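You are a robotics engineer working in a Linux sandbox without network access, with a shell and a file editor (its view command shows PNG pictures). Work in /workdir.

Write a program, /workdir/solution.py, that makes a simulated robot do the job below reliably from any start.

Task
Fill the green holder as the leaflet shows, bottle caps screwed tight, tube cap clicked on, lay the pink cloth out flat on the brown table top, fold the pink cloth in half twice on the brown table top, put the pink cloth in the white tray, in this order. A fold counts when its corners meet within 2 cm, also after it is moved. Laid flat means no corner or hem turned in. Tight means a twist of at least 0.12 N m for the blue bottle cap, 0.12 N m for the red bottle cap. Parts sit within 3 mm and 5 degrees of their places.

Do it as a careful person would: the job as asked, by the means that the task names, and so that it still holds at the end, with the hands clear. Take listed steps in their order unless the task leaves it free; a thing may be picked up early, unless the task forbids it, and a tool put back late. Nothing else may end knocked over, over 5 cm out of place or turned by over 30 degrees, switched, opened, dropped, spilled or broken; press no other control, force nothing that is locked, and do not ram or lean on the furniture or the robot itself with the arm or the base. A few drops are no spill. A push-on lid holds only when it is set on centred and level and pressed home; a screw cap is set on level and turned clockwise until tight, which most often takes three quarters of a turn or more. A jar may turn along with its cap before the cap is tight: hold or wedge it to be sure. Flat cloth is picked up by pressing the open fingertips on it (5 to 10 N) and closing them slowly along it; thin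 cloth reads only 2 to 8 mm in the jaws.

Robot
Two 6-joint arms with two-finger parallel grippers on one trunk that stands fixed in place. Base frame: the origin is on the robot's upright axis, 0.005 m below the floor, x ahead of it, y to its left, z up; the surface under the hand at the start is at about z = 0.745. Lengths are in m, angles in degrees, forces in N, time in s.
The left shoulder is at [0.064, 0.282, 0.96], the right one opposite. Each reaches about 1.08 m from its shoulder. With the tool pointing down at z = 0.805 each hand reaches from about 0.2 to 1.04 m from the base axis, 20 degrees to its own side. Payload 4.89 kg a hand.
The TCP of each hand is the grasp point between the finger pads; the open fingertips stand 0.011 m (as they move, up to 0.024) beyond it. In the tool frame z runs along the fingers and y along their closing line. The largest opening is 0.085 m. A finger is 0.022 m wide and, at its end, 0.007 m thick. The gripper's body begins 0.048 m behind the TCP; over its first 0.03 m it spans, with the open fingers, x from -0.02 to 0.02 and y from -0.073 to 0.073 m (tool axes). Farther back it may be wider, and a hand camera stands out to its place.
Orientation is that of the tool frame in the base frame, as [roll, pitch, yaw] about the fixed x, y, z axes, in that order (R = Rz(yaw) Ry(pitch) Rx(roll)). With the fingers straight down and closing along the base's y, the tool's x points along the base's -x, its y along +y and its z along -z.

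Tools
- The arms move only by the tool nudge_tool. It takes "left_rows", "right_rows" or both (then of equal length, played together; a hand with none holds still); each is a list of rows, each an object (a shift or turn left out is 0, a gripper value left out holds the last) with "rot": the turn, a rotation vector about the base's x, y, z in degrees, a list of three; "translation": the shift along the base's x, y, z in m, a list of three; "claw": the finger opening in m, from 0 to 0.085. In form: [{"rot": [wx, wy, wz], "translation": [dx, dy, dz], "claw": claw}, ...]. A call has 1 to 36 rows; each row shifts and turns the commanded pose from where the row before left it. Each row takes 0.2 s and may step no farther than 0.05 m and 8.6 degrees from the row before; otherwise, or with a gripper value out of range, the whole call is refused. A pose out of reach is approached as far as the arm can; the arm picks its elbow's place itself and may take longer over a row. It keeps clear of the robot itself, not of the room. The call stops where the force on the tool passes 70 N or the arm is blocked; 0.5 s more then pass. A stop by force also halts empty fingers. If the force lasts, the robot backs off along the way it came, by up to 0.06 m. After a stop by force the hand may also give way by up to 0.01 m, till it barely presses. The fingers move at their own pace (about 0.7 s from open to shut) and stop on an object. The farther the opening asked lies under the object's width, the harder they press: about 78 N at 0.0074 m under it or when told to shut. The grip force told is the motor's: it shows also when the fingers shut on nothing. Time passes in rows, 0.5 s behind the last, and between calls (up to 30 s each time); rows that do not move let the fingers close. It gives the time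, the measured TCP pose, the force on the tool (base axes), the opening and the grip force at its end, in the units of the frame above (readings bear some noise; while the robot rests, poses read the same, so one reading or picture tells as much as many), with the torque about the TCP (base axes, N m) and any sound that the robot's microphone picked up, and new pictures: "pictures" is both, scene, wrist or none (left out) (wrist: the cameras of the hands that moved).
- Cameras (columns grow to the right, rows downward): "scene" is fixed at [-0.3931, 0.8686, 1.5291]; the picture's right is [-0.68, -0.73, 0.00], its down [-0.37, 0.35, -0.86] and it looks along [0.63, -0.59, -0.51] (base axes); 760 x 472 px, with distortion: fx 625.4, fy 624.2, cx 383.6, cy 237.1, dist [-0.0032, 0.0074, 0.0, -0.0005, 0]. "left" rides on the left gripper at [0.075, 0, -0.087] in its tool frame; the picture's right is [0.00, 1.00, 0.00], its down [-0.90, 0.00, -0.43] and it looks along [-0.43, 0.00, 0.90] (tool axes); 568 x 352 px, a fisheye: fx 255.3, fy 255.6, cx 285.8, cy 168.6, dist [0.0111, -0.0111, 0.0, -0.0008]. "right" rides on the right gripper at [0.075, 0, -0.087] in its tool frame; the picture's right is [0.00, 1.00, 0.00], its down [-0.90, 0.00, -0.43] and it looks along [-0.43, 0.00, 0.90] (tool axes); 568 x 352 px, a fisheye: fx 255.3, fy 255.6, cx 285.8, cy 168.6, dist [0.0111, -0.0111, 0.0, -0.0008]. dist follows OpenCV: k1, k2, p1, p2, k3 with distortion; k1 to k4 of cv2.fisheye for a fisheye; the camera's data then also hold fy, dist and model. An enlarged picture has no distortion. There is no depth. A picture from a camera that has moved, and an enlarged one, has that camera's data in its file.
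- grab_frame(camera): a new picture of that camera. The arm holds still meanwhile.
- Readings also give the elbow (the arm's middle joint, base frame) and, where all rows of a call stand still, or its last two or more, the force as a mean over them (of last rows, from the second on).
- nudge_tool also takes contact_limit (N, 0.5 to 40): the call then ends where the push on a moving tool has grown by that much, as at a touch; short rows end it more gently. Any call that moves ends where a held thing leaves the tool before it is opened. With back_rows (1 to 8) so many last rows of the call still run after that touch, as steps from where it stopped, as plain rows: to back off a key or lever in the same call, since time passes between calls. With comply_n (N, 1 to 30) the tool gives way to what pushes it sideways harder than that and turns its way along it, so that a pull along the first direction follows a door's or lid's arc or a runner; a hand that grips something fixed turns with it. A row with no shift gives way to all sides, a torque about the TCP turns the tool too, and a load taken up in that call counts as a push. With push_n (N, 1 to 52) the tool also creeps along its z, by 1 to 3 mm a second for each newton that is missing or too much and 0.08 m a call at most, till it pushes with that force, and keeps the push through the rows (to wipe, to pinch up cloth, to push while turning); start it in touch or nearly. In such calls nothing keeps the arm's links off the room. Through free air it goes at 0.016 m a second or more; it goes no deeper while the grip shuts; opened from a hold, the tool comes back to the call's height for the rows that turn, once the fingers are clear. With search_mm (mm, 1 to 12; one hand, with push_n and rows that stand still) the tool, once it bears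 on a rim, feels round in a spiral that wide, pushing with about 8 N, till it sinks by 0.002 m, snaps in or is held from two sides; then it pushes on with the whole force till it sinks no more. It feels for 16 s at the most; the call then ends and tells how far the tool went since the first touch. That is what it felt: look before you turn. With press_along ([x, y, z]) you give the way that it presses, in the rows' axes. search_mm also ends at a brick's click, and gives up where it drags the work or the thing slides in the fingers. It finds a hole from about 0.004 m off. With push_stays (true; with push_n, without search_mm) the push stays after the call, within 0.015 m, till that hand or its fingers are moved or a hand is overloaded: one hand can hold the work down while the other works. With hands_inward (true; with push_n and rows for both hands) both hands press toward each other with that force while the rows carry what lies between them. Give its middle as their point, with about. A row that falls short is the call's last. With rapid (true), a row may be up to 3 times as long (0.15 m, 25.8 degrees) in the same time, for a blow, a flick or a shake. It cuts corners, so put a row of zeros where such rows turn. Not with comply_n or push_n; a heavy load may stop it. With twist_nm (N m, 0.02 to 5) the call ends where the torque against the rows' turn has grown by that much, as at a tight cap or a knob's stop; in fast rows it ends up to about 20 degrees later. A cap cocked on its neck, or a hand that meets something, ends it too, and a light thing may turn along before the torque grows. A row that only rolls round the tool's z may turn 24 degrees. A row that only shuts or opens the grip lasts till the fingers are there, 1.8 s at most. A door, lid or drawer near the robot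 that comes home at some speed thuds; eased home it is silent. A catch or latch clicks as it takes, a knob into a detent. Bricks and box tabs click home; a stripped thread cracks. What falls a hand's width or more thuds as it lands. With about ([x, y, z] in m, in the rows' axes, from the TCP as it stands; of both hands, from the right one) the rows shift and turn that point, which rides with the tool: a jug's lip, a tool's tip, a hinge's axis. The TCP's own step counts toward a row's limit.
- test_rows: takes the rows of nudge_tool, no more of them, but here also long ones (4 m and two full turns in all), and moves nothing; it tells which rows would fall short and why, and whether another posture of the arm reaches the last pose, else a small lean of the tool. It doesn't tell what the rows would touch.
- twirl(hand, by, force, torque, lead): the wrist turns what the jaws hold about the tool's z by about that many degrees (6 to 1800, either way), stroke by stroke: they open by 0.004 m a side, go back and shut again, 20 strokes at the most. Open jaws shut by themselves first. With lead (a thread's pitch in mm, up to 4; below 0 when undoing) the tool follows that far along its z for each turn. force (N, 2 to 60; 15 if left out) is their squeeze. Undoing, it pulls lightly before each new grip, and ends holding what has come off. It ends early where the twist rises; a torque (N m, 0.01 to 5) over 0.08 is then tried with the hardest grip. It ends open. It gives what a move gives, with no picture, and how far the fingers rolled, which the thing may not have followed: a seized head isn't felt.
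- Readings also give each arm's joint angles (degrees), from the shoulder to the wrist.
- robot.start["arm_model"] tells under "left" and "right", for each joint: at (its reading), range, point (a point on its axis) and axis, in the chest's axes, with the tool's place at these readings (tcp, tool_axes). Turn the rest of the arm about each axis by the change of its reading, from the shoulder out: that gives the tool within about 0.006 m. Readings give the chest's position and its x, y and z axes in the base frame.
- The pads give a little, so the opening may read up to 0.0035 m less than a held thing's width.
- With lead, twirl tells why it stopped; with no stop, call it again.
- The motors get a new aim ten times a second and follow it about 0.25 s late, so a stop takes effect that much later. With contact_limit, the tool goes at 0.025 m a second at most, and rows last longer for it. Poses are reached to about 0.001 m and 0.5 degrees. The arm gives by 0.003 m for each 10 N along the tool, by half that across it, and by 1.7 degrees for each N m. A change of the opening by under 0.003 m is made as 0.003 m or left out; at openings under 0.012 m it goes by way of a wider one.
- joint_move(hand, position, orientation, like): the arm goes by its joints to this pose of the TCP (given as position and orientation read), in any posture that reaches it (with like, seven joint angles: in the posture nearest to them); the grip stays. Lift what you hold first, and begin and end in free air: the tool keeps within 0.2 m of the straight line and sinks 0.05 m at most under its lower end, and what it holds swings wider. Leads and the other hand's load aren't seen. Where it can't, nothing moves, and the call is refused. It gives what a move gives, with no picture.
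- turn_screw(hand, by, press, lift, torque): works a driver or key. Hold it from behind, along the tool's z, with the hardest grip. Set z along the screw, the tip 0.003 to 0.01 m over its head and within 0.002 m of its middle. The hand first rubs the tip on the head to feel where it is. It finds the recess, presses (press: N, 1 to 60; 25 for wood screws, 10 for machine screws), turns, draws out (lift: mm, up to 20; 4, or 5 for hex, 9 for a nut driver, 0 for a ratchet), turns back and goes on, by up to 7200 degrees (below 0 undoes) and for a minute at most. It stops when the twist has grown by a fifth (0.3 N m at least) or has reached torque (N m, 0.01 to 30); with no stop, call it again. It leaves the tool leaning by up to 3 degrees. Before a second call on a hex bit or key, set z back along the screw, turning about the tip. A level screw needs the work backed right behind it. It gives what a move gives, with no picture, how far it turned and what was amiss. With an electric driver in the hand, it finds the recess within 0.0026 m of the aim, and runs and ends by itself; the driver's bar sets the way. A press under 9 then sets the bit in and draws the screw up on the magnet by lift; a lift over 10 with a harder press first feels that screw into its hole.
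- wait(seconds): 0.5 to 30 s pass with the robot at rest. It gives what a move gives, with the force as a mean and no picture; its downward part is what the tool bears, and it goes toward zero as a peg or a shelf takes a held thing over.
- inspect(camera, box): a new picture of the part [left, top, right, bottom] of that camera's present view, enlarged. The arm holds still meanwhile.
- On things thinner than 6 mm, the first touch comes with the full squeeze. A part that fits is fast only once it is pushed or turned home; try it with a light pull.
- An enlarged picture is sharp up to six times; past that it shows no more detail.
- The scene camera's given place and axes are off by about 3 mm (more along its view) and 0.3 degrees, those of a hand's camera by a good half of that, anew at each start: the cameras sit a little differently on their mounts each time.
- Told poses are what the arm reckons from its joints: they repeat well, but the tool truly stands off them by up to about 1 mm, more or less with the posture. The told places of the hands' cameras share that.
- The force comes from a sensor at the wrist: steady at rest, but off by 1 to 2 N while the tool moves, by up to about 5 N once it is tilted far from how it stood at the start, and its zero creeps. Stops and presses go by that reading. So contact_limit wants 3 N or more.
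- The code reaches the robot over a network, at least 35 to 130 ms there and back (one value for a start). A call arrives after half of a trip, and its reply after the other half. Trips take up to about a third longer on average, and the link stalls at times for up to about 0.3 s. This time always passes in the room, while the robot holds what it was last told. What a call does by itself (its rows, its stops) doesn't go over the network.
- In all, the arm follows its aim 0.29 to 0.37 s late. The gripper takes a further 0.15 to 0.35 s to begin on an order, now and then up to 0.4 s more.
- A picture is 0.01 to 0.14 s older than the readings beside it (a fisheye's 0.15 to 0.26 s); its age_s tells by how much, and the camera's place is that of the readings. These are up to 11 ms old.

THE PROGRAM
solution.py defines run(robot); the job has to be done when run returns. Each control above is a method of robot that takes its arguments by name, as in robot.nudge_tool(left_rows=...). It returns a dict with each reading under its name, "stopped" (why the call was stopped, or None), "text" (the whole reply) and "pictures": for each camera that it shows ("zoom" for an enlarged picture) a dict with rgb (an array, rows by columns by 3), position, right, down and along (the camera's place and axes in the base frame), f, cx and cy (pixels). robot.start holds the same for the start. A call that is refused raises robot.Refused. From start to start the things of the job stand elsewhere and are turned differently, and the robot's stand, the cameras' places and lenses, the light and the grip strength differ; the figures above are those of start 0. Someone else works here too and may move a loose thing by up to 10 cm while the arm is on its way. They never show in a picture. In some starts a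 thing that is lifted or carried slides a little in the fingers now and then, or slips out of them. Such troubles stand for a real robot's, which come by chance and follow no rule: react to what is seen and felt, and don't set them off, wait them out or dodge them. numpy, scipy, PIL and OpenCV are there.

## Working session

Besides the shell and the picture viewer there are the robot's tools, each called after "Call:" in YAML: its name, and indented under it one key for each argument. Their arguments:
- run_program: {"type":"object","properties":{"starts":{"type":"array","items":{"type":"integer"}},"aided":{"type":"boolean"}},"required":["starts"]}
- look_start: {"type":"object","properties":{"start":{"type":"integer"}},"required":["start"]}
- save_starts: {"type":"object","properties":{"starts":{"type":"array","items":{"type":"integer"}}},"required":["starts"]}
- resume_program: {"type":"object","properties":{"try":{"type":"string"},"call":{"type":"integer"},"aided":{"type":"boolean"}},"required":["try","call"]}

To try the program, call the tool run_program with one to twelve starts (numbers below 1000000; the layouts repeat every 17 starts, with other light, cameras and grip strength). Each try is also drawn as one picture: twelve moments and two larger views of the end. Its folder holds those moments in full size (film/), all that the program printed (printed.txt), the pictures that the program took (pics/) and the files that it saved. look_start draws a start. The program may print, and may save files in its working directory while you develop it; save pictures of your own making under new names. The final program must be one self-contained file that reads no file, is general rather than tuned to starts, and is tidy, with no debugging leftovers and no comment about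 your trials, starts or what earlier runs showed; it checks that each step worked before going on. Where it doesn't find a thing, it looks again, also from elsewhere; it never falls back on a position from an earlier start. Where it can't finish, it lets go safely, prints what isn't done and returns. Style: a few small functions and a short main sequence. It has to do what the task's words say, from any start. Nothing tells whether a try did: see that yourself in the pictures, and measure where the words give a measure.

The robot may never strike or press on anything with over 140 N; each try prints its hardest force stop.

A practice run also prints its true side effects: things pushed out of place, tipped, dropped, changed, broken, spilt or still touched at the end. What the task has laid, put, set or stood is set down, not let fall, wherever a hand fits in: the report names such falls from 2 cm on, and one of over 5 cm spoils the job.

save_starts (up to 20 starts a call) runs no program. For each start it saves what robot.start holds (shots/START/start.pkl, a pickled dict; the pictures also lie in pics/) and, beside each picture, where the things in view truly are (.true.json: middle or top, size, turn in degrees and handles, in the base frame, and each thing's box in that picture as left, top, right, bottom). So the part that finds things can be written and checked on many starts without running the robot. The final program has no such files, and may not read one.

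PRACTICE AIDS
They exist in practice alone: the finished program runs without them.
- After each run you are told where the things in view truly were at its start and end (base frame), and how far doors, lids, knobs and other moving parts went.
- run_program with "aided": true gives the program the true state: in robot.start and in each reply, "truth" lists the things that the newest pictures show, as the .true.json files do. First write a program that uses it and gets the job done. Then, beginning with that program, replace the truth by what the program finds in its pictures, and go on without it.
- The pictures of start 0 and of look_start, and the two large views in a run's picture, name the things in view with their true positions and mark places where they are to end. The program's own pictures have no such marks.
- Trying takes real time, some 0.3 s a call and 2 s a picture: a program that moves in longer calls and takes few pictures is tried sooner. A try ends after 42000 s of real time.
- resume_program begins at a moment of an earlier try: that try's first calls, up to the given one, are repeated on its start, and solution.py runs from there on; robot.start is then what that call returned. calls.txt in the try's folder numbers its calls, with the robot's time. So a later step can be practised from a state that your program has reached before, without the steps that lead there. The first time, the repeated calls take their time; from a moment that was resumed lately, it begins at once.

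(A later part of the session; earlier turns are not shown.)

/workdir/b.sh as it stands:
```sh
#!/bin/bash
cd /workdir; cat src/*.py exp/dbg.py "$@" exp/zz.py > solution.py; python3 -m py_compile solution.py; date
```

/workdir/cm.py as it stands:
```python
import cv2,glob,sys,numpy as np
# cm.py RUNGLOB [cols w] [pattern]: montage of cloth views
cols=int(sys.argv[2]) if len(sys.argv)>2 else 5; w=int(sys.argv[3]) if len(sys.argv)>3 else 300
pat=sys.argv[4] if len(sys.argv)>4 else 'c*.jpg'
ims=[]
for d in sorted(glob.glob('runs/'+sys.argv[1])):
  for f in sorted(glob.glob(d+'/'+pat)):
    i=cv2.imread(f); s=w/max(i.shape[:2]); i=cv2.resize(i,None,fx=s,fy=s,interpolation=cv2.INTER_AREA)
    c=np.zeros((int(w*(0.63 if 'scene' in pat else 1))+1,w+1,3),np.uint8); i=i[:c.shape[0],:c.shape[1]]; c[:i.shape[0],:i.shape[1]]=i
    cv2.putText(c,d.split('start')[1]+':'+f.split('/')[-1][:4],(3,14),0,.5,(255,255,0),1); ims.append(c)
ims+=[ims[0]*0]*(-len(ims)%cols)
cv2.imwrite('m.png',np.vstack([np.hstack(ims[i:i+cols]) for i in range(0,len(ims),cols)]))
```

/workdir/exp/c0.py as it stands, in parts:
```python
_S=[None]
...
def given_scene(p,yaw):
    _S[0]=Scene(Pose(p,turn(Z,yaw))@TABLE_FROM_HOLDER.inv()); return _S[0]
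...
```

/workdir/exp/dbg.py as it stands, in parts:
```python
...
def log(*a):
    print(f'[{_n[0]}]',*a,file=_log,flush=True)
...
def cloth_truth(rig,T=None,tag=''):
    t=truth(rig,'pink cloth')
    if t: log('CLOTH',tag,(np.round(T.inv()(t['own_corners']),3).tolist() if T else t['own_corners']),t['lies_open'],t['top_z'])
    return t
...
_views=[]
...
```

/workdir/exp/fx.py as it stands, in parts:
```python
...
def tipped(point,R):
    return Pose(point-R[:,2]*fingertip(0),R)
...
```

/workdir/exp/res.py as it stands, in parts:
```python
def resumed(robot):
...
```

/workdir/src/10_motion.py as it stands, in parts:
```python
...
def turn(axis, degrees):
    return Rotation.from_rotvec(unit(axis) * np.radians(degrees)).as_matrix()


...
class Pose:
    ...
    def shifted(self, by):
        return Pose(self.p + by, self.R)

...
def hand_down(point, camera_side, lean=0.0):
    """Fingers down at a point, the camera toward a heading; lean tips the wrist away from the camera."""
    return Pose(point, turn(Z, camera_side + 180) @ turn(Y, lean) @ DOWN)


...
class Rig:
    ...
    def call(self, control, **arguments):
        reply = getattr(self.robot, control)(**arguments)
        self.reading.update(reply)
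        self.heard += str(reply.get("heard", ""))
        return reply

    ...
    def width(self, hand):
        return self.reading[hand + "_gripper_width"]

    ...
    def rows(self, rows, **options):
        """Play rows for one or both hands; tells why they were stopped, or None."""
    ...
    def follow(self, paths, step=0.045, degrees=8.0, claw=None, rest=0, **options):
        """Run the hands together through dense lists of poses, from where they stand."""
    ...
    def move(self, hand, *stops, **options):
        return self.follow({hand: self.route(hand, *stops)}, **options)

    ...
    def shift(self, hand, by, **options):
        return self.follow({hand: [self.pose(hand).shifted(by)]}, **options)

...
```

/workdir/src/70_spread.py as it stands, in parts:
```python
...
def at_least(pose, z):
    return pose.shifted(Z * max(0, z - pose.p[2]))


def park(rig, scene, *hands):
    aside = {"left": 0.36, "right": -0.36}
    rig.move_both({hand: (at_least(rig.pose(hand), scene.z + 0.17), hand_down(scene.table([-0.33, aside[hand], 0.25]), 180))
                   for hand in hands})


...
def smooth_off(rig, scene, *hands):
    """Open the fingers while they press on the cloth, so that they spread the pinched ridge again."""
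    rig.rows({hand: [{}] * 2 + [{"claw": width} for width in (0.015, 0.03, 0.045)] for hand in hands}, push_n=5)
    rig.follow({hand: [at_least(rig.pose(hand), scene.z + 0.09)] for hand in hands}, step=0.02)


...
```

```bash
cd /workdir && cat src/30_fit.py src/40_scene.py
```

```text
# ---------------------------------------------------------------- fitting shapes to pictures

def solid(sections, offset=(0, 0, 0)):
    """Corner points of a convex body from its sections: (z, half x, half y, corner radius), in mm."""
    c, s, _ = np.array([level(angle) for angle in np.arange(5.625, 360, 11.25)]).T
    rings = [np.c_[np.sign(c) * (a - r) + r * c, np.sign(s) * (b - r) + r * s, np.full(len(c), z)]
             for z, a, b, r in sections]
    return np.concatenate(rings) / 1000 + offset


def shadow(view, pose, solids):
    """The pixels that the solids cover."""
    mask = np.zeros(view.shape, np.uint8)
    for corners in solids:
        hull = cv2.convexHull(np.int32(np.clip(view.pixels(pose(corners)), -4000, 4000) * 16))
        cv2.fillConvexPoly(mask, hull, 1, shift=4)
    return mask


def around(loop, spots, step):
    """Points round a closed loop, evenly spread by its spots, each with a second one a little farther on."""
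    run = np.r_[0, np.cumsum(norm(spots - np.roll(spots, -1, axis=0)))]
    marks = np.arange(step / 2, run[-1] - step / 4, step)
    return np.stack([np.stack([np.interp(at, run, np.r_[axis, axis[0]]) for axis in loop.T], axis=1)
                     for at in (marks, marks + step / 4)], axis=1)


def silhouette(view, pose, solids):
    """The solids' common outline in a view, clockwise, as pairs of points in their own frame."""
    inside, pairs = cv2.erode(shadow(view, pose, solids), np.ones((5, 5), np.uint8)), []
    for corners in solids:
        spots = np.float32(view.pixels(pose(corners)))
        order = cv2.convexHull(spots, returnPoints=False)[:, 0]
        pairs.append(around(corners[order], spots[order], max(2.0, cv2.arcLength(spots[order], True) / 150)))
    pairs = np.concatenate(pairs)
    return pairs[sample(inside, view.pixels(pose(pairs)))[:, 0] == 0]


def sample(image, spots):
    return cv2.remap(np.float32(image), *np.float32(spots).transpose(2, 0, 1), cv2.INTER_LINEAR,
                     borderMode=cv2.BORDER_REPLICATE)


def edges(view, mask, spots, normals, reach):
    """How far along each normal the mask ends at an edge of the picture; nan where it does not."""
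    steps = np.arange(-reach - 3, reach + 3.01, 0.25)
    lines = spots[:, None] + normals[:, None] * steps[:, None]
    leaving = -ndimage.gaussian_filter1d(sample(mask, lines), 8, axis=1, order=1) * 20
    contrast = norm(ndimage.gaussian_filter1d(sample(np.sqrt(view.rgb), lines), 3, axis=1, order=1))
    score = (leaving > 0.5) * (abs(steps) <= reach) * contrast ** 0.5 / (1 + (steps / reach) ** 2)
    return np.where(score.max(axis=1) > 0, steps[score.argmax(axis=1)], np.nan)


def fit(view, mask, outline, pose, freedom, hidden=0, reach=0.005):
    """Shift and turn a shape till its outline lies on the mask's edges; gives the pose and the share that agrees.

    freedom tells how far it may go along (m) and about (degrees) x, y and z; hidden pixels do not count.
    """
    scale = np.r_[freedom[:3], np.radians(freedom[3:])]
    placed = lambda u: pose.varied(u * scale)
    hidden = cv2.dilate(np.zeros(view.shape, np.uint8) | hidden, np.ones((7, 7), np.uint8))
    u, grain = np.zeros(6), norm(pose.p - view.camera.p) / view.f
    for span in np.maximum(np.array([reach, reach * 0.6, 0.0015, 0.001]) / grain, 2.5):
        pairs = outline(placed(u))
        spots = view.pixels(placed(u)(pairs))
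        shown = view.holds(spots[:, 0], 4) & (sample(hidden, spots)[:, 0] == 0) if len(pairs) else []
        if np.sum(shown) < 12:
            return pose, 0.0
        points, spots = pairs[shown, 0], spots[shown]
        normals = unit(spots[:, 1] - spots[:, 0])[:, ::-1] * (1, -1)
        goals = spots[:, 0] + normals * edges(view, mask, spots[:, 0], normals, span)[:, None]
        misses = lambda u: np.sum((view.pixels(placed(u)(points)) - goals) * normals, axis=1)
        costs = lambda u: np.r_[np.nan_to_num(np.arcsinh(misses(u) / max(span / 5, 0.5))), u]
        u = least_squares(costs, u, max_nfev=12).x
    return placed(u), np.sum(abs(misses(u)) < max(1.4, 0.0009 / grain)) / max(len(points), len(pairs) / 4)


# ---------------------------------------------------------------- the hand's own shape

def fingertip(opening):
    """How far the fingertips stand beyond the TCP."""
    return np.sqrt(0.0571 ** 2 - (opening / 2 - 0.0054) ** 2) - 0.0324


def both_fingers(sections, opening, outward):
    return [solid(sections, (0, side * (opening / 2 + outward), fingertip(opening))) for side in (1, -1)]


@functools.cache
def pads(opening):
    return both_fingers([(z, half, 3.2, 0) for z, half in ((-37, 11), (-4, 11), (-1.2, 9.8), (0, 7))], opening, 0.0032)


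def fingers(opening):
    """Pads, finger backs, links and palm, in the tool frame."""
    links = [np.array([(x, side * y, z) for x in (-half, half)]) for side in (1, -1) for half, y, z in (
        (0.016, opening / 2, fingertip(opening) - 0.038), (0.016, opening / 2 + 0.014, fingertip(opening) - 0.038),
        (0.012, opening / 2 + 0.034, fingertip(opening) - 0.046), (0.014, 0.075, -0.075), (0.02, 0.01, -0.085))]
    return (pads(opening) + both_fingers([(-38, 8, 4, 0), (-13, 8, 4, 0), (-7, 5, 3, 0)], opening, 0.010)
            + [np.concatenate(links[:5]), np.concatenate(links[5:]), solid([(-100, 20, 45, 0), (-48, 20, 15, 0)])])


@functools.cache
def hand_points(opening):
    """Points spread over the whole hand with its wrist and camera, in the tool frame."""
    rest = [solid([(-260, 45, 45, 45), (-100, 38, 38, 38)]), solid([(-125, 80, 18, 0), (-83, 80, 18, 0)], (0.022, 0, 0))]
    return np.concatenate([spread(corners) for corners in fingers(opening) + rest])


def spread(corners):
    """Points all over the surface of a convex body."""
    shares = np.array([(a, b, 12 - a - b) for a in range(13) for b in range(13 - a)]) / 12
    points = (shares @ corners[ConvexHull(corners).simplices]).reshape(-1, 3)
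    grid = np.clip(np.ptp(corners, axis=0).max() / 12, 0.003, 0.012)
    return np.r_[np.unique(corners, axis=0), points[np.unique(np.round(points / grid), axis=0, return_index=True)[1]]]


def calibrate(rig, hand):
    """Correct the told place of a hand's camera by where it sees its own fingertips."""
    tool, opening = rig.pose(hand), rig.width(hand)
    view = picture(rig, hand, tool(np.concatenate(pads(opening + 0.015) + pads(opening - 0.025))))

    def outline(pose):
        pairs = silhouette(view, pose, pads(opening))
        _, aside, along = pairs[:, 0].T
        return pairs[((abs(aside) < opening / 2 + 0.003) | (along > fingertip(opening) - 0.006)) & (along > -0.015)]

    dark = view.mask("black") | view.mask("white") & (view.light < 0.1)
    seen, share = fit(view, dark, outline, tool, (0.003, 0.003, 0.003, 0, 0, 0))
    if share > 0.7:
        rig.mount[hand] = view.told.inv() @ view.camera.shifted(tool.p - seen.p)
    return share > 0.7


# ---------------------------------------------------------------- the things and the holder

def turned(*profile):
    """Sections of a round body from (z, radius) pairs."""
    return [(z, r, r, r) for z, r in profile]


def rounded(a, b, height, r):
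    """Sections of a box with rounded edges."""
    steps = ((0, 1), (0.3 * r, 0.3), (r, 0), (height - r, 0), (height - 0.3 * r, 0.3), (height, 1))
    return [(z, a - r * inset, b - r * inset, r * (1 - inset) + 0.1) for z, inset in steps]


def distance_to(sections, points):
    """About how far points (in the body's frame) are outside a body."""
    z, *sizes = np.array(sections, float).T / 1000
    a, b, r = (np.interp(points[:, 2], z, size) for size in sizes)
    corner = abs(points[:, :2]) - np.c_[a - r, b - r]
    out = np.c_[norm(np.maximum(corner, 0)) + np.minimum(corner.max(axis=1), 0) - r,
                np.maximum(z[0] - points[:, 2], points[:, 2] - z[-1])]
    return norm(np.maximum(out, 0)) + np.minimum(out.max(axis=1), 0)


class Thing:
    """A loose part: convex bodies round its z axis, from its foot up, and where it was seen last.

    It is held at the height hold, squeezed by give (mm). A dark end is not fitted; it only tells how the thing lies.
    """

    def __init__(self, name, colours, bodies, hold, dark_end=None, give=4):
        self.name, self.colours, self.hold, self.give = name, colours, hold / 1000, give / 1000
        self.bodies, self.dark_end = bodies + [dark_end] * bool(dark_end), dark_end
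        self.solids = [solid(body) for body in bodies]
        self.corners = np.concatenate([solid(body) for body in self.bodies])
        self.points = np.concatenate([spread(solid(body)) for body in self.bodies])
        self.half = np.array(bodies[0])[:, 1:3].max(axis=0) / 1000
        self.round, self.height = np.ptp(self.half) < 0.002, self.corners[:, 2].max()
        self.pose, self.trust, self.home = None, 0.0, False

    @property
    def upright(self):
        return self.pose.R[2, 2] > 0.97

    @property
    def middle(self):
        return self.pose(Z * self.height / 2)

    def mask(self, view):
        return cv2.morphologyEx(np.uint8(view.mask(*self.colours)), cv2.MORPH_CLOSE, np.ones((3, 3), np.uint8))

    def fit(self, view, pose, freedom, hidden=0):
        return fit(view, self.mask(view), lambda at: silhouette(view, at, self.solids), pose, freedom, view.hidden | hidden)

    def rests(self):
        """The ways it can lie on a level surface: for each face, its poses all the way round."""
        for R in [np.eye(3), turn(X, 90)] + [turn(Y, 90)] * (not self.round):
            yaws = [0] if self.round and R[2, 2] > 0.5 else range(0, 360, 12)
            yield [Pose(Z * -np.min(self.corners @ R[2]), turn(Z, yaw) @ R) for yaw in yaws]

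    def laid_over(self, view, hull, pose):
        """A pose shifted to lie under a patch of a picture, and how well the two overlap."""
        seen = np.concatenate(self.solids)
        for _ in range(3):
            drawn = cv2.convexHull(np.float32(view.pixels(pose(seen))))
            middles = view.on_plane([middle_of(hull), middle_of(drawn)], pose(seen)[:, 2].mean())
            pose = pose.shifted(middles[0] - middles[1])
        both = cv2.intersectConvexConvex(hull, drawn)[0]
        overlap = both / (cv2.contourArea(hull) + cv2.contourArea(drawn) - both)
        return pose, overlap * self.end_seen(view, pose)

    def shows(self, view, pose, *colours):
        """How much of its place in a picture has one of the colours."""
        place = cv2.erode(shadow(view, pose, self.solids), np.ones((3, 3), np.uint8)) > 0
        return view.mask(*colours)[place].sum() / max(place.sum(), 1)

    def sighting(self, view, guess):
        """The fitted pose on the table, and how far outline and colours bear it out."""
        pose, share = self.fit(view, guess, ANY_PLACE)
        tint = self.shows(view, pose, *self.colours) ** 0.5 * min(1, self.shows(view, pose, self.colours[0]) / 0.35)
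        whole = view.holds(view.pixels(pose(np.concatenate(self.solids)))).mean()
        return pose, share * tint * whole * self.end_seen(view, pose) * (1 if self.dark_end or pose.R[2, 2] > 0.9 else 0.9)

    def end_seen(self, view, pose):
        """A factor from 0.75 to 1 for how well a dark end shows where this pose puts it."""
        if not self.dark_end:
            return 1.0
        spots = view.pixels(pose(np.outer(np.linspace(0.72, 0.92, 6) * self.height, Z)))
        return 0.75 + 0.25 * np.mean((sample(view.light, spots[None]) < -0.4) & view.holds(spots))


def make_things():
    neck = [turned((61.5, 7.5), (70.5, 7.5), (74.5, 3.6)), turned((74, 3.7), (81, 1.9))]
    screw_cap = [turned((0, 11.3), (19.3, 11.3), (22.7, 9.6))]
    return {thing.name: thing for thing in (
        Thing("cleaner bottle", ("white", "blue", "teal"), [rounded(19, 12, 62, 4)] + neck, 47),
        Thing("anti-static bottle", ("white", "red", "orange"), [rounded(15, 11, 62, 4)] + neck, 47),
        Thing("block", ("teal",), [rounded(14, 20, 52.4, 3)], 39, give=9),
        Thing("blower", ("orange",), [turned((0, 11), (7, 16.6), (20, 18.3), (34, 19), (46, 17.6), (53, 12.6), (61, 4.5))],
              38, turned((61, 4.2), (92, 1.8)), give=8),
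        Thing("tube", ("purple",), [turned((0, 11), (61, 11)), turned((61, 8.4), (66, 7.8), (72, 3.4))], 48),
        Thing("brush", ("yellow",), [[(0, 6.2, 5.4, 4), (2, 8, 7, 5.5), (75, 8, 7, 5.5)]], 64, turned((75, 6.5), (115, 7.5))),
        Thing("blue cap", ("blue",), screw_cap, 14),
        Thing("red cap", ("red",), screw_cap, 14),
        Thing("tube cap", ("white",), [turned((0, 11.4), (15.8, 11.4))], 13))}


# The holder's frame lies in the middle of its top, with the labelled front toward -x.
HOLDER = [(-26, 31, 126, 0), (0, 31, 126, 0)]
POCKETS = {"cleaner bottle": (98, 12.7, 19.7, 0), "anti-static bottle": (52, 11.7, 15.7, 0),
           "brush": (18, 8.7, 8.7, 8.7), "tube": (-12, 11.7, 11.7, 11.7),
           "blower": (-54, 19.7, 19.7, 19.7), "block": (-101, 20.7, 14.7, 0)}
POCKET_DEPTH = 0.022
TABLE_FROM_HOLDER = Pose([0.059, -0.315, -0.026])
LEAFLET_FROM = 0.02
ANY_PLACE = (0.01, 0.01, 0, 0, 0, 10)


def holder_rims():
    loops = [solid(HOLDER[1:])[::-1]] + [solid([(0, *size)], Y * y / 1000) for y, *size in POCKETS.values()]
    return np.concatenate([around(loop, loop, 0.002) for loop in loops])


def fit_holder(view, pose, freedom, hidden=0, reach=0.005):
    green = view.mask("green")
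    top = green & (view.light > np.percentile(view.light[green], 75) - 0.4) if green.any() else green
    rims = holder_rims()
    rims = rims[view.holds(view.pixels(pose(rims[:, 0])))]
    return fit(view, top, lambda _: rims, pose, freedom, view.hidden | hidden, reach)


def find_holder(view, height):
    """The holder's pose, from the green patch that its rims fit best; None if there is none."""
    found = []
    for patch in outlines(view.mask("green"), 800)[:3]:
        middle, sides, angle = cv2.minAreaRect(np.float32(view.on_plane(patch, height)[:, :2]))
        for yaw in np.array([0, 180]) + angle + 90 * (sides[0] > sides[1]):
            guess = Pose(at_height(middle, height), turn(Z, yaw))
            found.append(fit_holder(view, guess, (0.01, 0.01, 0.015, 0, 0, 3), reach=0.012))
    pose, share = max(found, key=lambda each: each[1], default=(None, 0))
    return pose if share > 0.55 else None


class Scene:
    """What is known of the table: its frame, the holder, the things and the cloth."""

    def __init__(self, holder):
        self.holder, self.table = holder, holder @ TABLE_FROM_HOLDER
        self.z = self.table.p[2]
        self.things, self.cloth = make_things(), np.empty((0, 3))

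    def known(self, but=None):
        return [thing for thing in self.things.values() if thing.pose and thing is not but]

    def covered(self, view, things):
        return shadow(view, Pose(), [thing.pose(solid(body)) for thing in things for body in thing.bodies])

    def bare(self, view):
        """The pixels that show the table top in front of the leaflet, without the holder and what it holds."""
        area = [self.table([x, y, 0]) for x in (-0.338, LEAFLET_FROM) for y in (-0.22, 0.588)]
        taken = shadow(view, self.holder, [solid(HOLDER)]) | self.covered(view, [t for t in self.known() if t.home])
        return shadow(view, Pose(), [np.array(area)]) & ~taken

    def guesses(self, view, thing):
        """Resting poses that might explain a patch of the thing's colours."""
        mask = cv2.morphologyEx(thing.mask(view) & self.bare(view), cv2.MORPH_OPEN, np.ones((3, 3), np.uint8))
        for patch in outlines(mask, (0.012 * view.f / (view.camera.p[2] - self.z)) ** 2):
            hull, spot = cv2.convexHull(np.float32(patch)), view.on_plane(patch.mean(axis=0), self.z)[0]
            for rests in thing.rests():
                laid = sorted((thing.laid_over(view, hull, rest.shifted(spot)) for rest in rests), key=lambda g: -g[1])
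                yield from (pose for pose, overlap in laid[:3] if overlap > 0.5)

    def update(self, view):
        """Give each loose thing the place that a view, or else an earlier one, bears out best."""
        loose, sightings = [thing for thing in self.things.values() if not thing.home], []
        for thing in loose:
            guesses, thing.trust = list(self.guesses(view, thing)), thing.trust * 0.8
            if thing.pose and view.holds(view.pixels(thing.pose(thing.corners)), 8).all():
                guesses, thing.trust = guesses + [thing.pose], 0.0
                if thing.shows(view, thing.pose, "brown") > 0.5:
                    thing.pose = None
            sightings += [(*thing.sighting(view, guess), thing) for guess in guesses]
        for pose, trust, thing in sorted(sightings, key=lambda sighting: -sighting[1]):
            middle = pose(Z * thing.height / 2)
            rivals = [thing] + [other for other in loose if other.pose and norm((other.middle - middle)[:2]) < 0.019]
            if trust > max(0.6, *(rival.trust for rival in rivals)):
                for rival in rivals:
                    rival.pose, rival.trust = None, 0.0
                thing.pose, thing.trust = pose, trust
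        self.note_cloth(view)

    def note_cloth(self, view):
        pink = cv2.erode(np.uint8(view.mask("pink")) & self.bare(view), np.ones((7, 7), np.uint8))
        points = view.on_plane(np.argwhere(pink[::5, ::5])[:, ::-1] * 5, self.z + 0.01)
        self.cloth = np.r_[self.cloth[~view.holds(view.pixels(self.cloth))], points]

    def clearance(self, points, but=None):
        """How near points come to the holder, the leaflet and the things; the cloth may be brushed."""
        low = points[points[:, 2] < self.z + 0.15]
        x, y, z = self.table.inv()(points).T
        gaps = [np.maximum.reduce([LEAFLET_FROM + 0.4 * z - x, -0.12 - y, z - 0.28]).min()]
        for pose, bodies in [(self.holder, [HOLDER])] + [(each.pose, each.bodies) for each in self.known(but)]:
            near = pose.inv()(low[norm(low - pose.p) < 0.16])
            gaps += [distance_to(body, near).min() for body in bodies if len(near)]
        lowest = low[low[:, 2] < self.z + 0.025]
        if len(lowest) and len(self.cloth):
            gaps.append(0.002 + KDTree(self.cloth[:, :2]).query(lowest[:, :2])[0].min() / 2)
        return min(gaps)


def middle_of(polygon):
    moments = cv2.moments(polygon)
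    return np.array([moments["m10"], moments["m01"]]) / max(moments["m00"], 1e-9)
```

```bash
cd /workdir && cat src/50_kit.py exp/dbg.py exp/f4.py exp/zz.py lg.sh
```

```text
# ---------------------------------------------------------------- filling the holder

HAND = "left"
CAPS = {"blue cap": "cleaner bottle", "red cap": "anti-static bottle", "tube cap": "tube"}
SCREW_CAPS = ("blue cap", "red cap")
LEAFLET_ORDER = ("cleaner bottle", "anti-static bottle", "blue cap", "red cap", "brush", "tube", "tube cap", "block", "blower")
CAP_SEAT = 0.062
PITCH = 3.0
TIGHT = 0.2
OVERHEAD = 0.135


@dataclass
class Grip:
    """A way to take a thing: the tool in the thing's frame, the width held and the opening to come with."""
    tool: Pose
    width: float
    opening: float


def travel(rig, scene, goal, held=None, **options):
    """Up, across and down: the empty hand over everything, a held thing no higher than the way asks."""
    start, points = rig.pose(HAND), hand_points(round(max(rig.width(HAND), options.get("claw", 0)), 2))
    if held:
        points = np.r_[points, (start.inv() @ held.pose)(held.points)]
    for height in scene.z + np.arange(0.04 if held else OVERHEAD, 0.2, 0.015):
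        up, over = (pose.shifted(Z * max(0, height - pose(points)[:, 2].min())) for pose in (start, goal))
        way = [rig.arm[HAND].between(up, over, share) for share in np.linspace(0, 1, 21)]
        way = [pose.shifted(Z * max(0, height - pose(points)[:, 2].min())) for pose in way]
        if not held or min(scene.clearance(pose(points), held) for pose in way) > 0.01:
            break
    stopped = rig.follow({HAND: way + [goal]}, step=0.035 if held else 0.045, rest=2, **options)
    if held:
        held.pose = rig.pose(HAND) @ start.inv() @ held.pose
    if stopped:
        raise Trouble("the hand was stopped on its way: " + stopped)


def look_at(rig, scene, target, radius, height):
    travel(rig, scene, viewpoint(rig.arm[HAND], target, height), claw=OPEN)
    return picture(rig, HAND, ring(target, radius))


def feel(rig, scene, point, sides):
    """Touch down on a point with the closed fingertips; tells how much higher than that they met something."""
    poses = [hand_down(point + Z * (fingertip(0) + 0.027), heading(scene.holder.R[:, 0]) + side) for side in sides]
    arm, now = rig.arm[HAND], rig.pose(HAND)
    travel(rig, scene, min(poses, key=lambda pose: abs(arm.roll(pose) - arm.roll(now))), claw=0)
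    rig.shift(HAND, -Z * 0.035, step=0.002, contact_limit=4)
    return rig.pose(HAND).p[2] - fingertip(0) - point[2]


def glimpse_holder(rig):
    height = rig.pose(HAND).p[2] + 0.12
    for spot in ([0.68, 0.27], [0.78, 0.15], [0.6, 0.4], [0.6, 0.05], [0.8, 0.4]):
        target = np.r_[spot, 0.77]
        rig.move(HAND, viewpoint(rig.arm[HAND], target, height - target[2]), rest=2)
        holder = find_holder(picture(rig, HAND, ring(target, 0.3)), target[2])
        if holder:
            return holder
    raise Trouble("the green holder was not found")


def find_scene(rig):
    """Measure the holder, and with it the table, by sight and touch; the touch also sets the camera's depth right."""
    scene = Scene(glimpse_holder(rig))
    for spot in ((-0.27, 0.3), (-0.27, 0.1), (-0.2, 0.42)):
        look_at(rig, scene, scene.table([*spot, 0]), 0.1, 0.3)
        if calibrate(rig, HAND):
            break
    view = look_at(rig, scene, scene.holder.p, 0.15, 0.22)
    holder, share = fit_holder(view, scene.holder, (0.005, 0.005, 0.01, 0, 0, 2))
    rise = feel(rig, Scene(holder), holder([-0.018, 0.003, 0]), (180,))
    if share < 0.5 or not -0.007 < rise < 0.01:
        raise Trouble("the green holder is not where it seemed to be")
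    toward = view.tool(Z * fingertip(view.opening)) - view.camera.p
    rig.mount[HAND] = view.told.inv() @ view.camera.shifted(toward * rise / toward[2])
    rig.shift(HAND, Z * 0.12)
    return Scene(fit_holder(view, holder.shifted(Z * rise), (0.005, 0.005, 0, 0, 0, 1))[0])


def survey(rig, scene, wanted):
    """Look over the table, from further places as long as a wanted thing is missing."""
    spots = ((-0.17, 0.4), (-0.17, 0.12), (-0.33, 0.15), (-0.33, 0.42), (-0.2, 0.58), (-0.03, 0.5), (-0.03, 0.2), (-0.1, -0.05))
    for number, spot in enumerate(spots):
        if number >= 2 and all(thing.pose for thing in wanted):
            break
        scene.update(look_at(rig, scene, scene.table([*spot, 0]), 0.21, 0.36))


def locate(rig, scene, thing):
    """See a thing and its neighbours from straight above."""
    for _ in range(4):
        if not thing.pose:
            survey(rig, scene, [thing])
        if not thing.pose:
            break
        middle = thing.middle
        scene.update(look_at(rig, scene, at_height(middle, scene.z), 0.14, 0.26))
        if thing.trust < 0.6:
            thing.pose = None
        elif norm(thing.middle - middle) < 0.03:
            return
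    raise Trouble(f"the {thing.name} was not found")


def grips(thing):
    """Ways to take a thing where it is, with level jaws across its axis and the fingertips off its support."""
    axis, support = thing.pose.R[:, 2], thing.pose(thing.corners)[:, 2].min()
    if abs(axis[2]) > 0.7:
        closings = [thing.pose.R @ level(spin) for spin in range(0, 360, 15 if thing.round else 90)]
    else:
        closings = [side * np.cross(axis, Z) for side in (1, -1)]
    for closing, lean in itertools.product(closings, (0, 15, -15, 30, -30, 45, -45, 60)):
        closing = unit(at_height(closing, 0))
        width = 2 * (thing.half[0] if thing.round else thing.half @ abs(closing @ thing.pose.R)[:2])
        tool = hand_down(thing.pose(Z * thing.hold), heading(closing) + 90, lean)
        tool = tool.shifted(tool.R[:, 2] * (0.01 - fingertip(width)))
        tool = tool.shifted(Z * max(0, support + 0.002 - tool(np.concatenate(pads(round(width, 3))))[:, 2].min()))
        for room in (0.018, 0.01):
            yield Grip(thing.pose.inv() @ tool, width, width + room)


def backed_off(tool, thing):
    """The tool drawn back along its z till the fingertips are clear of the thing's top."""
    local = (tool.inv() @ thing.pose)(thing.corners)
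    between = local[abs(local[:, 0]) < 0.025, 2].min(initial=0.01)
    return tool.shifted(tool.R[:, 2] * (between - 0.034))


def room_for(rig, scene, thing, tool, opening):
    """The clearance of the hand at a pose and on its way there; negative if it is out of reach."""
    way = [tool.shifted(-tool.R[:, 2] * back) for back in (0, 0.025, 0.05)]
    points = hand_points(round(opening, 3))
    if tool(points)[:, 2].min() < scene.z + 0.001 or not all(map(rig.arm[HAND].reaches, way + [way[-1].shifted(Z * 0.04)])):
        return -1.0
    return min(scene.clearance(pose(points), thing) for pose in way)


def plan(rig, scene, thing, ways, goals):
    """The grip and goal pose that leave the hand most room and least lean; None if it fits nowhere."""
    rated = {}

    def rate(tool, opening):
        key = (*tool.p.round(3), *tool.R.round(2).ravel(), round(opening, 3))
        if key not in rated:
            room = room_for(rig, scene, thing, tool, opening)
            lean = np.degrees(np.arccos(min(-tool.R[2, 2], 1)))
            rated[key] = (min(room, 0.008) - lean * 1e-4 - lean ** 2 * 4e-6 - abs(rig.arm[HAND].roll(tool)) * 1e-5
                          if room > 0.001 else -np.inf)
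        return rated[key]

    options = [(rate(thing.pose @ grip.tool, grip.opening) + (grip.opening - 1.6 * grip.width) / 3, grip)
               for grip in ways]
    best, chosen = -np.inf, None
    for taking, grip in sorted(options, key=lambda option: -option[0]):
        for goal in goals if taking + 0.008 > best else ():
            score = taking + rate(goal @ grip.tool, grip.width + 0.008)
            if score > best:
                best, chosen = score, (grip, goal)
    return chosen


def near_view(rig, *clouds):
    points = np.concatenate(clouds)
    return picture(rig, HAND, points + unit(points - points.mean(axis=0)) * 0.012)


def pick(rig, scene, thing, grip):
    """Hover, check that the thing is still there, and take it."""
    travel(rig, scene, backed_off(thing.pose @ grip.tool, thing), claw=grip.opening)
    view = near_view(rig, thing.pose(thing.corners))
    pose, share = thing.fit(view, thing.pose, (0.002, 0.002, 0, 0, 0, 2), scene.covered(view, scene.known(but=thing)))
    if share < 0.4 and thing.shows(view, thing.pose, "brown") > 0.25:
        raise Trouble(f"the {thing.name} is no longer where it was")
    thing.pose = pose = pose if share >= 0.4 else thing.pose
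    rig.follow({HAND: [backed_off(pose @ grip.tool, thing)]})
    if rig.follow({HAND: [pose @ grip.tool]}, step=0.005, contact_limit=5):
        raise Trouble(f"the fingers met something at the {thing.name}")
    rig.grip([HAND], grip.width - thing.give)
    if not holding(rig, thing, grip):
        raise Trouble(f"the {thing.name} is not in the jaws")
    tool = rig.pose(HAND)
    thing.pose = pose.shifted(tool.R[:, 1] * ((tool.p - pose(Z * thing.hold)) @ tool.R[:, 1]))


def holding(rig, thing, grip):
    return abs(rig.width(HAND) - grip.width) < thing.give + 0.0005 and rig.reading[HAND + "_grip_force"] > 4


def move_held(rig, thing, *stops, **options):
    """Bring a held thing straight through poses, and keep track of it."""
    held = rig.pose(HAND).inv() @ thing.pose
    way = [a.toward(b, share) for a, b in zip((thing.pose,) + stops, stops) for share in (0.25, 0.5, 0.75, 1)]
    stopped = rig.follow({HAND: [pose @ held.inv() for pose in way]}, **options)
    thing.pose = rig.pose(HAND) @ held
    return stopped


def carry(rig, scene, thing, goal):
    travel(rig, scene, goal @ thing.pose.inv() @ rig.pose(HAND), thing)


def let_go(rig, thing, grip):
    rig.grip([HAND], grip.width + 0.008)
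    rig.follow({HAND: [backed_off(rig.pose(HAND), thing)]}, step=0.012, rest=2)


def set_down(rig, scene, thing, grip, place):
    carry(rig, scene, thing, place.shifted(Z * 0.02))
    move_held(rig, thing, place.shifted(-Z * 0.005), step=0.003, contact_limit=4)
    let_go(rig, thing, grip)
    thing.pose = place


def goals_of(scene, thing):
    """The poses in which a thing is home: a box either way round, a round thing turned any way."""
    if thing.name in CAPS:
        home = Pose(scene.things[CAPS[thing.name]].pose(Z * CAP_SEAT), scene.holder.R)
    else:
        home = scene.holder @ Pose([0, POCKETS[thing.name][0] / 1000, -POCKET_DEPTH], turn(Z, -90))
    spins = range(0, 360, 15 if thing.round else 180)
    return [home @ Pose(R=turn(Z, spin)) for spin in spins]


def free_places(scene, thing):
    """Resting poses at the roomiest spot near a thing: upright, or lying if it is too slim to stand."""
    spots = [scene.table([x, y, 0]) for x in np.arange(-0.28, -0.13, 0.02) for y in np.arange(0.1, 0.52, 0.02)]
    room = lambda spot: scene.clearance(np.array([spot + Z * 0.01]), thing)
    spot = max(spots, key=lambda spot: min(room(spot), 0.08) - 0.05 * norm(spot - thing.pose.p))
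    rest = list(thing.rests())[int(thing.height > 8 * thing.half[0])][0]
    rest = rest.shifted(-at_height(rest(Z * thing.height / 2), 0))
    return [Pose(spot, turn(Z, yaw)) @ rest for yaw in range(0, 360, 30)]


def line_up(rig, scene, thing, goal):
    """Hold the thing over its pocket, and correct the goal by the holder as the hand sees it from there."""
    carry(rig, scene, thing, goal.shifted(Z * (POCKET_DEPTH + 0.011)))
    view = near_view(rig, thing.pose(thing.corners), ring(at_height(goal.p, scene.holder.p[2]), 0.05))
    seen, share = fit_holder(view, scene.holder, (0.002, 0.002, 0, 0, 0, 0), scene.covered(view, scene.known()))
    return goal.shifted(seen.p - scene.holder.p) if share > 0.4 and view.tool.R[2, 2] < -0.8 else goal


def corner_first(rig, scene, thing, goal):
    """Dip the foot's corner into the pocket, bring it up against the walls and stand the thing up there."""
    lead, mouth = scene.holder.R @ unit([-1, -1, 0]), goal.shifted(Z * POCKET_DEPTH)
    tipped = lambda aside, up, degrees: mouth.varied(np.r_[lead * aside + Z * up, np.cross(Z, lead) * np.radians(degrees)])
    move_held(rig, thing, tipped(-0.003, 0.011, 7), step=0.004, degrees=2)
    if move_held(rig, thing, tipped(-0.003, -0.0005, 7), step=0.0015, contact_limit=4):
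        mouth = mouth.shifted(Z * (thing.pose.p[2] - mouth.p[2] + 0.001))
    move_held(rig, thing, tipped(0.0015, -0.0005, 7), tipped(0.0015, -0.0025, 0), tipped(0, -0.004, 0), step=0.0015, degrees=1)


def lower_home(rig, thing, goal, slack):
    """Lower a held thing till it sits; feel for the opening if it lands on the rim."""
    move_held(rig, thing, goal.shifted(-Z * 0.003), step=0.002, contact_limit=6)
    if thing.pose.p[2] > goal.p[2] + slack:
        held = rig.pose(HAND).inv() @ thing.pose
        rig.rows({HAND: [{}] * 3}, push_n=10, search_mm=4, press_along=[0, 0, -1])
        thing.pose = rig.pose(HAND) @ held
    if thing.pose.p[2] > goal.p[2] + slack:
        raise Trouble(f"the {thing.name} does not go in")


def fasten(rig, scene, thing, grip):
    """Screw tight or click on what needs it, and let go; tells whether that worked and the top is at its height."""
    done = True
    if thing.name in SCREW_CAPS:
        done = "torque" in str(rig.call("twirl", hand=HAND, by=1200, force=15, torque=TIGHT, lead=PITCH)["stopped"])
    let_go(rig, thing, grip)
    rise = feel(rig, scene, thing.pose(Z * thing.height), (90, 270))
    if thing.name == "tube cap" and abs(rise) < 0.005:
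        rig.rows({HAND: [{}] * 12}, push_n=52, press_along=[0, 0, -1])
        return "snap" in rig.heard
    return done and abs(rise) < 0.003


def take_again(rig, scene, thing, grip, hold):
    """Take a badly seated thing where it was let go; a screw cap is undone first."""
    travel(rig, scene, backed_off(hold, thing).shifted(Z * 0.02), claw=grip.opening)
    rig.follow({HAND: [hold]}, step=0.004, contact_limit=5)
    if thing.name in SCREW_CAPS:
        rig.call("twirl", hand=HAND, by=-1000, force=15, lead=-PITCH)
    rig.grip([HAND], grip.width - thing.give)
    thing.pose = rig.pose(HAND) @ grip.tool.inv()


def seat(rig, scene, thing, grip, goal):
    """Set a held thing in its pocket or on its neck, and make it fast."""
    if thing.name in CAPS:
        carry(rig, scene, thing, goal.shifted(Z * (scene.things[CAPS[thing.name]].height - CAP_SEAT + 0.008)))
    else:
        goal = line_up(rig, scene, thing, goal)
        corner_first(rig, scene, thing, goal)
    rig.heard = ""
    lower_home(rig, thing, goal, 0.012)
    if not holding(rig, thing, grip):
        raise Trouble(f"the {thing.name} has left the jaws")
    thing.pose, hold = goal, rig.pose(HAND)
    thing.home = fasten(rig, scene, thing, grip)
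    if not thing.home:
        take_again(rig, scene, thing, grip, hold)
        raise Trouble(f"the {thing.name} did not sit right")


def install(rig, scene, thing):
    """Take a thing from the table and seat it; where no grip allows that, move it to a free spot instead."""
    locate(rig, scene, thing)
    ways = list(grips(thing))
    straight = [grip for grip in ways if thing.name not in CAPS or grip.tool.R[2, 2] < -0.999]
    direct = plan(rig, scene, thing, straight, goals_of(scene, thing))
    grip, goal = direct or plan(rig, scene, thing, ways, free_places(scene, thing)) or (None, None)
    if not grip:
        raise Trouble(f"the hand has no room to take the {thing.name}")
    pick(rig, scene, thing, grip)
    origin = thing.pose
    try:
        (seat if direct else set_down)(rig, scene, thing, grip, goal)
    except Trouble:
        if holding(rig, thing, grip):
            set_down(rig, scene, thing, grip, origin)
        raise


def fill_holder(rig, scene):
    survey(rig, scene, scene.things.values())
    for name in LEAFLET_ORDER:
        thing = scene.things[name]
        for _ in range(7):
            try:
                install(rig, scene, thing)
            except Trouble as trouble:
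                print("Trying again:", trouble)
                rig.shift(HAND, Z * 0.04, claw=rig.width(HAND) + 0.006)
            if thing.home:
                break
        else:
            raise Trouble(f"the {name} is not in its place")

# ---------------------------------------------------------------- dev helpers
import pickle, time, sys
np.set_printoptions(precision=4,suppress=True,linewidth=200)
_log=open('log.txt','w'); _t0=time.time(); _n=[0]
def log(*a):
    print(f'[{_n[0]}]',*a,file=_log,flush=True)
_call=Rig.call
def _logged(self,control,**kw):
    r=_call(self,control,**kw); _n[0]+=1
    extra=[l for l in r['text'].split('\n') if not l.startswith(('left_','right_','chest','time','left joints','right joints','truth')) and 'has an f, cx' not in l]
    if control not in('inspect','grab_frame'):
        hs=[h for h in HANDS if h+'_rows' in kw or kw.get('hand')==h] or HANDS
        o={k:v for k,v in kw.items() if not k.endswith('_rows')}
        log('   ',f"t={r['time']} w={time.time()-_t0:.0f}",control[:5],o or '',*[f"{h[0]}:{r[h+'_position']} {r[h+'_orientation']} F{r[h+'_wrist_force']} T{r[h+'_wrist_torque']} w{r[h+'_gripper_width']} g{r[h+'_grip_force']}" for h in hs],[e[:150] for e in extra] or '')
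    return r
Rig.call=_logged
def truth(rig,name):
    for t in rig.reading.get('truth',[]):
        if t['name']==name: return t
def cloth_truth(rig,T=None,tag=''):
    t=truth(rig,'pink cloth')
    if t: log('CLOTH',tag,(np.round(T.inv()(t['own_corners']),3).tolist() if T else t['own_corners']),t['lies_open'],t['top_z'])
    return t
def true_table(rig):
    for cam in ('right','left','scene',None):
        t=truth(rig,'white tray')
        if t: break
        rig.call('grab_frame',camera=cam)
    R=turn(Z,t['yaw']+90)
    return Pose(np.r_[t['centre'][:2],t['foot_top_z'][0]]+R@[0.15,0.33,0],R)
MOUNT0=Pose([0.075,0,-0.087],np.c_[[0,1,0],unit([-0.9026,0,-0.4305]),unit([-0.4305,0,0.9026])])
def looking(cam_pos,along,right):
    a=unit(along); r=np.array(right,float); r=unit(r-a*(r@a))
    return Pose(cam_pos,np.c_[r,np.cross(a,r),a])@MOUNT0.inv()
def zoom(rig,h,box=(150,40,420,250),name=None):
    z=rig.call('inspect',camera=h,box=list(box))['pictures']['zoom']
    if name: cv2.imwrite(name+'.png',z['rgb'][...,::-1])
    return z
_views=[]
_vinit=View.__init__
def _vsave(self,rig,hand,pic):
    browns=dict(rig.browns)
    _vinit(self,rig,hand,pic)
    d=dict(hand=hand,pic={k:(np.array(v) if k=='rgb' else v) for k,v in pic.items()},reading={k:v for k,v in rig.reading.items() if k not in('pictures','arm_model')},call=_n[0]+0,browns=browns,mount={h:(m.p,m.R) for h,m in rig.mount.items()})
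    self.id=len(_views); _views.append(0)
    d['pic']['rgb']=cv2.imencode('.png',d['pic']['rgb'])[1]
    pickle.dump(d,open(f'view{self.id:03d}.pkl','wb'))
View.__init__=_vsave
ROUNDS=4
def run(robot):
    rig=Rig(robot)
    rig.move('right',hand_down([0.45,-0.45,1.05],180))
    scene=find_scene(rig); log('TABLE',scene.table.p.round(5).tolist(),heading(scene.table.R[:,0]))
    try: fill_holder(rig,scene)
    except Trouble as t: print('FAILED',t)
    look_at(rig,scene,scene.holder.p,.15,.26); rig.call('grab_frame',camera='left')
    for th in scene.things.values(): tr(rig,th,'end')
    log('KIT DONE',rig.reading['time']); scene.cloth=scene.cloth[:0]; SNAP[0]=True
    spread_cloth(rig,scene); log('FLAT',rig.reading['time'])
_run=run
def run(robot):
    try: _run(robot)
    except Exception:
        import traceback; log('CRASH',traceback.format_exc())
#!/bin/bash
# lg.sh run [pattern] : log lines without plain calls
grep -vE '^\[[0-9]+\]     t=' runs/$1/log.txt | cut -c1-${2:-260}
```

```bash
cd /workdir && cut -c1-110 runs/029_start0/calls.txt | sed -n '44,80p'; ./lg.sh 029_start0 300; grep -n "push_n" runs/029_start0/log.txt | cut -c1-500
```

```text
44 116.2 s nudge_tool
45 120.7 s nudge_tool
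46 123.4 s nudge_tool
47 125.0 s nudge_tool
48 126.0 s wait
49 128.8 s nudge_tool
50 131.3 s nudge_tool
51 131.4 s inspect
52 131.6 s test_rows
53 135.5 s nudge_tool
54 137.5 s nudge_tool
55 151.6 s nudge_tool
56 152.8 s nudge_tool
57 156.3 s nudge_tool
58 156.4 s inspect
59 159.6 s nudge_tool
60 159.6 s inspect
61 161.0 s nudge_tool
62 163.4 s nudge_tool
63 167.1 s nudge_tool
64 170.7 s nudge_tool
65 170.7 s inspect
66 173.0 s nudge_tool
67 174.9 s nudge_tool
68 183.1 s nudge_tool
69 184.2 s nudge_tool
70 184.3 s inspect
71 189.2 s nudge_tool
72 189.3 s inspect
73 192.5 s nudge_tool
74 192.6 s inspect
75 193.9 s nudge_tool
76 196.3 s nudge_tool
77 199.8 s nudge_tool
78 199.9 s inspect
[3] OUTLINE v 0 area 0.91 edges [0.295, 0.295, 0.286, 0.282] [([-0.333, 0.12], 92, 1.4, [279, 296]), ([-0.038, -0.184], 78, 2.6, [294, 262]), ([-0.038, 0.11], 96, 2.8, [295, 294]), ([-0.323, -0.163], 63, 6.6, [21, 285])]
[3] CLOTH  [[-0.327, 0.117, 0.007], [-0.041, 0.109, 0.001], [-0.04, -0.18, 0.002], [-0.322, -0.157, 0.001]] 0.91 0.756
[3] True
[7] PINCH [('left', 0.002, 77.7, 1.0, 57, 0), ('right', 0.0023, 14.5, 0.3, -90, 0)]
[9] CLOTH hang [[-0.107, 0.105, 0.023], [-0.091, 0.081, 0.021], [-0.096, -0.205, 0.023], [-0.098, -0.183, 0.02]] 0.11 0.909
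[11] CLOTH down [[-0.152, 0.105, 0.001], [-0.15, 0.085, 0.005], [-0.153, -0.205, 0.004], [-0.152, -0.188, 0.002]] 0.48 0.77
[16] OUTLINE v 3 area 0.489 edges [0.316] [([-0.154, 0.105], 103, 0.1, [133, 320]), ([-0.152, -0.211], 71, 3.3, [320, 146]), ([-0.298, -0.195], 104, 1.8, [145, 169]), ([-0.282, 0.093], 131, 0.4, [25, 131])]
[16] CLOTH  [[-0.152, 0.105, 0.001], [-0.15, 0.085, 0.005], [-0.153, -0.205, 0.004], [-0.152, -0.188, 0.002]] 0.48 0.77
[16] FOLD1 170.7
[20] PINCH [('left', 0.0023, 10.1, 1.1, -44, 0)]
[21] CLOTH pinched [[-0.152, 0.103, 0.001], [-0.148, 0.073, 0.005], [-0.152, -0.186, 0.019], [-0.149, -0.171, 0.013]] 0.45 0.777
[23] CLOTH hang [[-0.208, 0.037, 0.001], [-0.09, -0.108, 0.006], [-0.103, -0.13, 0.007], [-0.226, -0.113, 0.011]] 0.19 0.908
[25] CLOTH down [[-0.208, 0.04, 0.001], [-0.131, -0.13, 0.008], [-0.145, -0.142, 0.005], [-0.237, -0.111, 0.001]] 0.24 0.802
[29] OUTLINE v 7 area 0.241 edges [] [([-0.109, -0.068], 88, 2.1, [98, 32]), ([-0.21, 0.043], 81, 3.0, [21, 42]), ([-0.262, -0.158], 111, 2.6, [122, 110]), ([-0.221, 0.026], 101, 4.1, [42, 21]), ([-0.13, -0.134], 109, 1.4, [47, 21])]
[29] CLOTH  [[-0.208, 0.041, 0.001], [-0.13, -0.133, 0.003], [-0.142, -0.142, 0.001], [-0.236, -0.111, 0.002]] 0.24 0.795
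8:[6]     t=151.6 w=46 nudge {'push_n': 7} l:[0.5725, -0.001, 0.7712] [179.6, 0.1, 95.0] F[-0.2, 1.3, 7.0] T[-0.1, 0.07, -0.01] w0.002 g77.6 r:[0.5972, -0.2352, 0.7708] [-179.9, -0.2, -85.2] F[-1.8, -0.1, 7.7] T[-0.09, 0.02, -0.02] w0.0023 g14.9 
24:[19]     t=183.1 w=115 nudge {'push_n': 7} l:[0.5522, -0.1448, 0.7718] [-179.9, 0.2, -175.3] F[0.7, -0.2, 6.5] T[-0.13, -0.01, -0.01] w0.0023 g10.9 
```

```bash
cd /workdir && cat >> exp/fx.py <<'EOF'
def closecam(rig,p,tag='',r=36):
    c=dict(position=[-0.3931,0.8686,1.5291],right=[-0.6834,-0.7301,0.0],down=[-0.3718,0.348,-0.8606],along=[0.6283,-0.5881,-0.5093])
    d=p-c['position']; u=625*np.array([d@c['right'],d@c['down']])/(d@c['along'])+[383.6,237.1]
    z=rig.call('inspect',camera='scene',box=[int(v) for v in (*(u-[r,r*.75]),*(u+[r,r*.75]))])['pictures']['zoom']; cv2.imwrite(f'c{len(_views):03d}.jpg',z['rgb'][...,::-1]); _views.append(0)
    cloth_truth(rig,_S[0].table,tag)
def tpinch(rig,scene,h,point,side,opening,push,tilt=0,n=3):
    R=hand_down(point,side).R; R=turn(R[:,0],tilt)@R
    pose=tipped(point+Z*abs(np.sin(np.radians(tilt)))*opening/2,R)
    rig.move(h,at_least(rig.pose(h),scene.z+.12),pose.shifted(Z*.1),pose.shifted(Z*.02),claw=opening)
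    rig.follow({h:[pose.shifted(-Z*0.02)]},step=0.003,contact_limit=4)
    closing=[{}]*2+[{'claw':float(opening*s)} for s in np.linspace(1,0,n+1)[1:]]+[{}]*2
    rig.rows({h:closing},push_n=push)
    rig.follow({h:[rig.pose(h).shifted(Z*0.06)]},step=0.01,claw=0)
    log('TP',h,opening,push,tilt,'w',rig.width(h),rig.reading[h+'_grip_force'])
    closecam(rig,point+Z*.03)
EOF
cat > exp/f6.py <<'EOF'
def run(robot):
    rig=resumed(robot); scene=given_scene([0.7647,-0.0732,0.745],5); T=scene.table; a=5; x,y,_=T.R.T
    park(rig,scene,'left')
    closecam(rig,T([-0.22,-0.05,0]),r=80)
    tpinch(rig,scene,'right',T([-0.175,-0.155,0]),a+180,0.04,18)
    rig.shift('right',-Z*0.055,step=.01); smooth_off(rig,scene,'right')
    tpinch(rig,scene,'right',T([-0.175,0.035,0]),a+180,0.075,7,n=5)
EOF
./b.sh exp/k0.py exp/c0.py exp/res.py exp/fx.py exp/f6.py
```

```text
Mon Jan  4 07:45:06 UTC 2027
```

Call:
resume_program:
  try: "runs/029_start0"
  call: 65
  aided: true

```text
start 0: the program ran to its end; ended at 210 s after 16 calls; force stops 0; side effects: wk cloth is still touched; picture: runs/030_start0/film.png
truly, at the start (base frame, m): cleaner dropper bottle middle [0.561, 0.352, 0.786], turned 115.0 degrees; anti-static dropper bottle middle [0.578, 0.288, 0.786], turned 144.0 degrees; yellow dusting brush middle [0.502, 0.246, 0.752], turned 94.0 degrees; purple swab tube middle [0.445, 0.389, 0.781], turned -179.0 degrees; orange dust blower middle [0.478, 0.055, 0.791], turned 39.0 degrees; teal polishing block middle [0.612, 0.113, 0.771], turned -70.0 degrees; blue bottle cap middle [0.64, 0.057, 0.757], turned 42.0 degrees; red bottle cap middle [0.622, 0.224, 0.757], turned -147.0 degrees; white tube cap middle [0.551, 0.164, 0.753], turned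 -112.0 degrees; pink cloth middle [0.674, -0.115, 0.762], its own corners [[0.675, -0.05, 0.746], [0.745, -0.127, 0.746], [0.755, -0.22, 0.746], [0.593, -0.125, 0.746]], 31% lying open; brown table top top [0.764, -0.073, 0.745], turned -85.0 degrees; tray top [0.644, -0.415, 0.749], turned -85.0 degrees; white tray middle [0.644, -0.415, 0.755], turned -85.0 degrees; wiping kit leaflet middle [0.933, 0.184, 0.878], turned -72.0 degrees
truly, at the end (base frame, m): cleaner dropper bottle middle [0.561, 0.352, 0.786], turned 115.0 degrees; anti-static dropper bottle middle [0.578, 0.288, 0.786], turned 144.0 degrees; yellow dusting brush middle [0.502, 0.246, 0.752], turned 94.0 degrees; purple swab tube middle [0.445, 0.389, 0.781], turned -179.0 degrees; orange dust blower middle [0.552, 0.07, 0.764], turned 177.0 degrees; teal polishing block middle [0.612, 0.113, 0.771], turned -70.0 degrees; blue bottle cap middle [0.64, 0.057, 0.757], turned 42.0 degrees; red bottle cap middle [0.622, 0.224, 0.757], turned -147.0 degrees; white tube cap middle [0.551, 0.164, 0.753], turned -112.0 degrees; pink cloth middle [0.565, -0.128, 0.771], its own corners [[0.62, -0.045, 0.798], [0.614, -0.044, 0.818], [0.649, -0.255, 0.751], [0.647, -0.24, 0.748]], 38% lying open; tray top [0.644, -0.415, 0.749], turned -85.0 degrees; white tray middle [0.644, -0.415, 0.755], turned -85.0 degrees; wiping kit leaflet middle [0.933, 0.184, 0.878], turned -72.0 degrees
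```

```bash
cd /workdir && ./lg.sh 030_start0 300; python3 cm.py '030*' 3 520
```

```text
[2] CLOTH  [[-0.152, 0.105, 0.001], [-0.15, 0.085, 0.005], [-0.153, -0.205, 0.004], [-0.152, -0.188, 0.002]] 0.48 0.77
[6] TP right 0.04 18 0 w 0.0052 14.6
[7] CLOTH  [[-0.143, 0.086, 0.001], [-0.142, 0.065, 0.005], [-0.146, -0.171, 0.032], [-0.15, -0.164, 0.044]] 0.45 0.816
[14] TP right 0.075 7 0 w 0.0035 77.5
[15] CLOTH  [[-0.142, 0.041, 0.053], [-0.148, 0.042, 0.073], [-0.131, -0.171, 0.006], [-0.132, -0.156, 0.003]] 0.38 0.841
```

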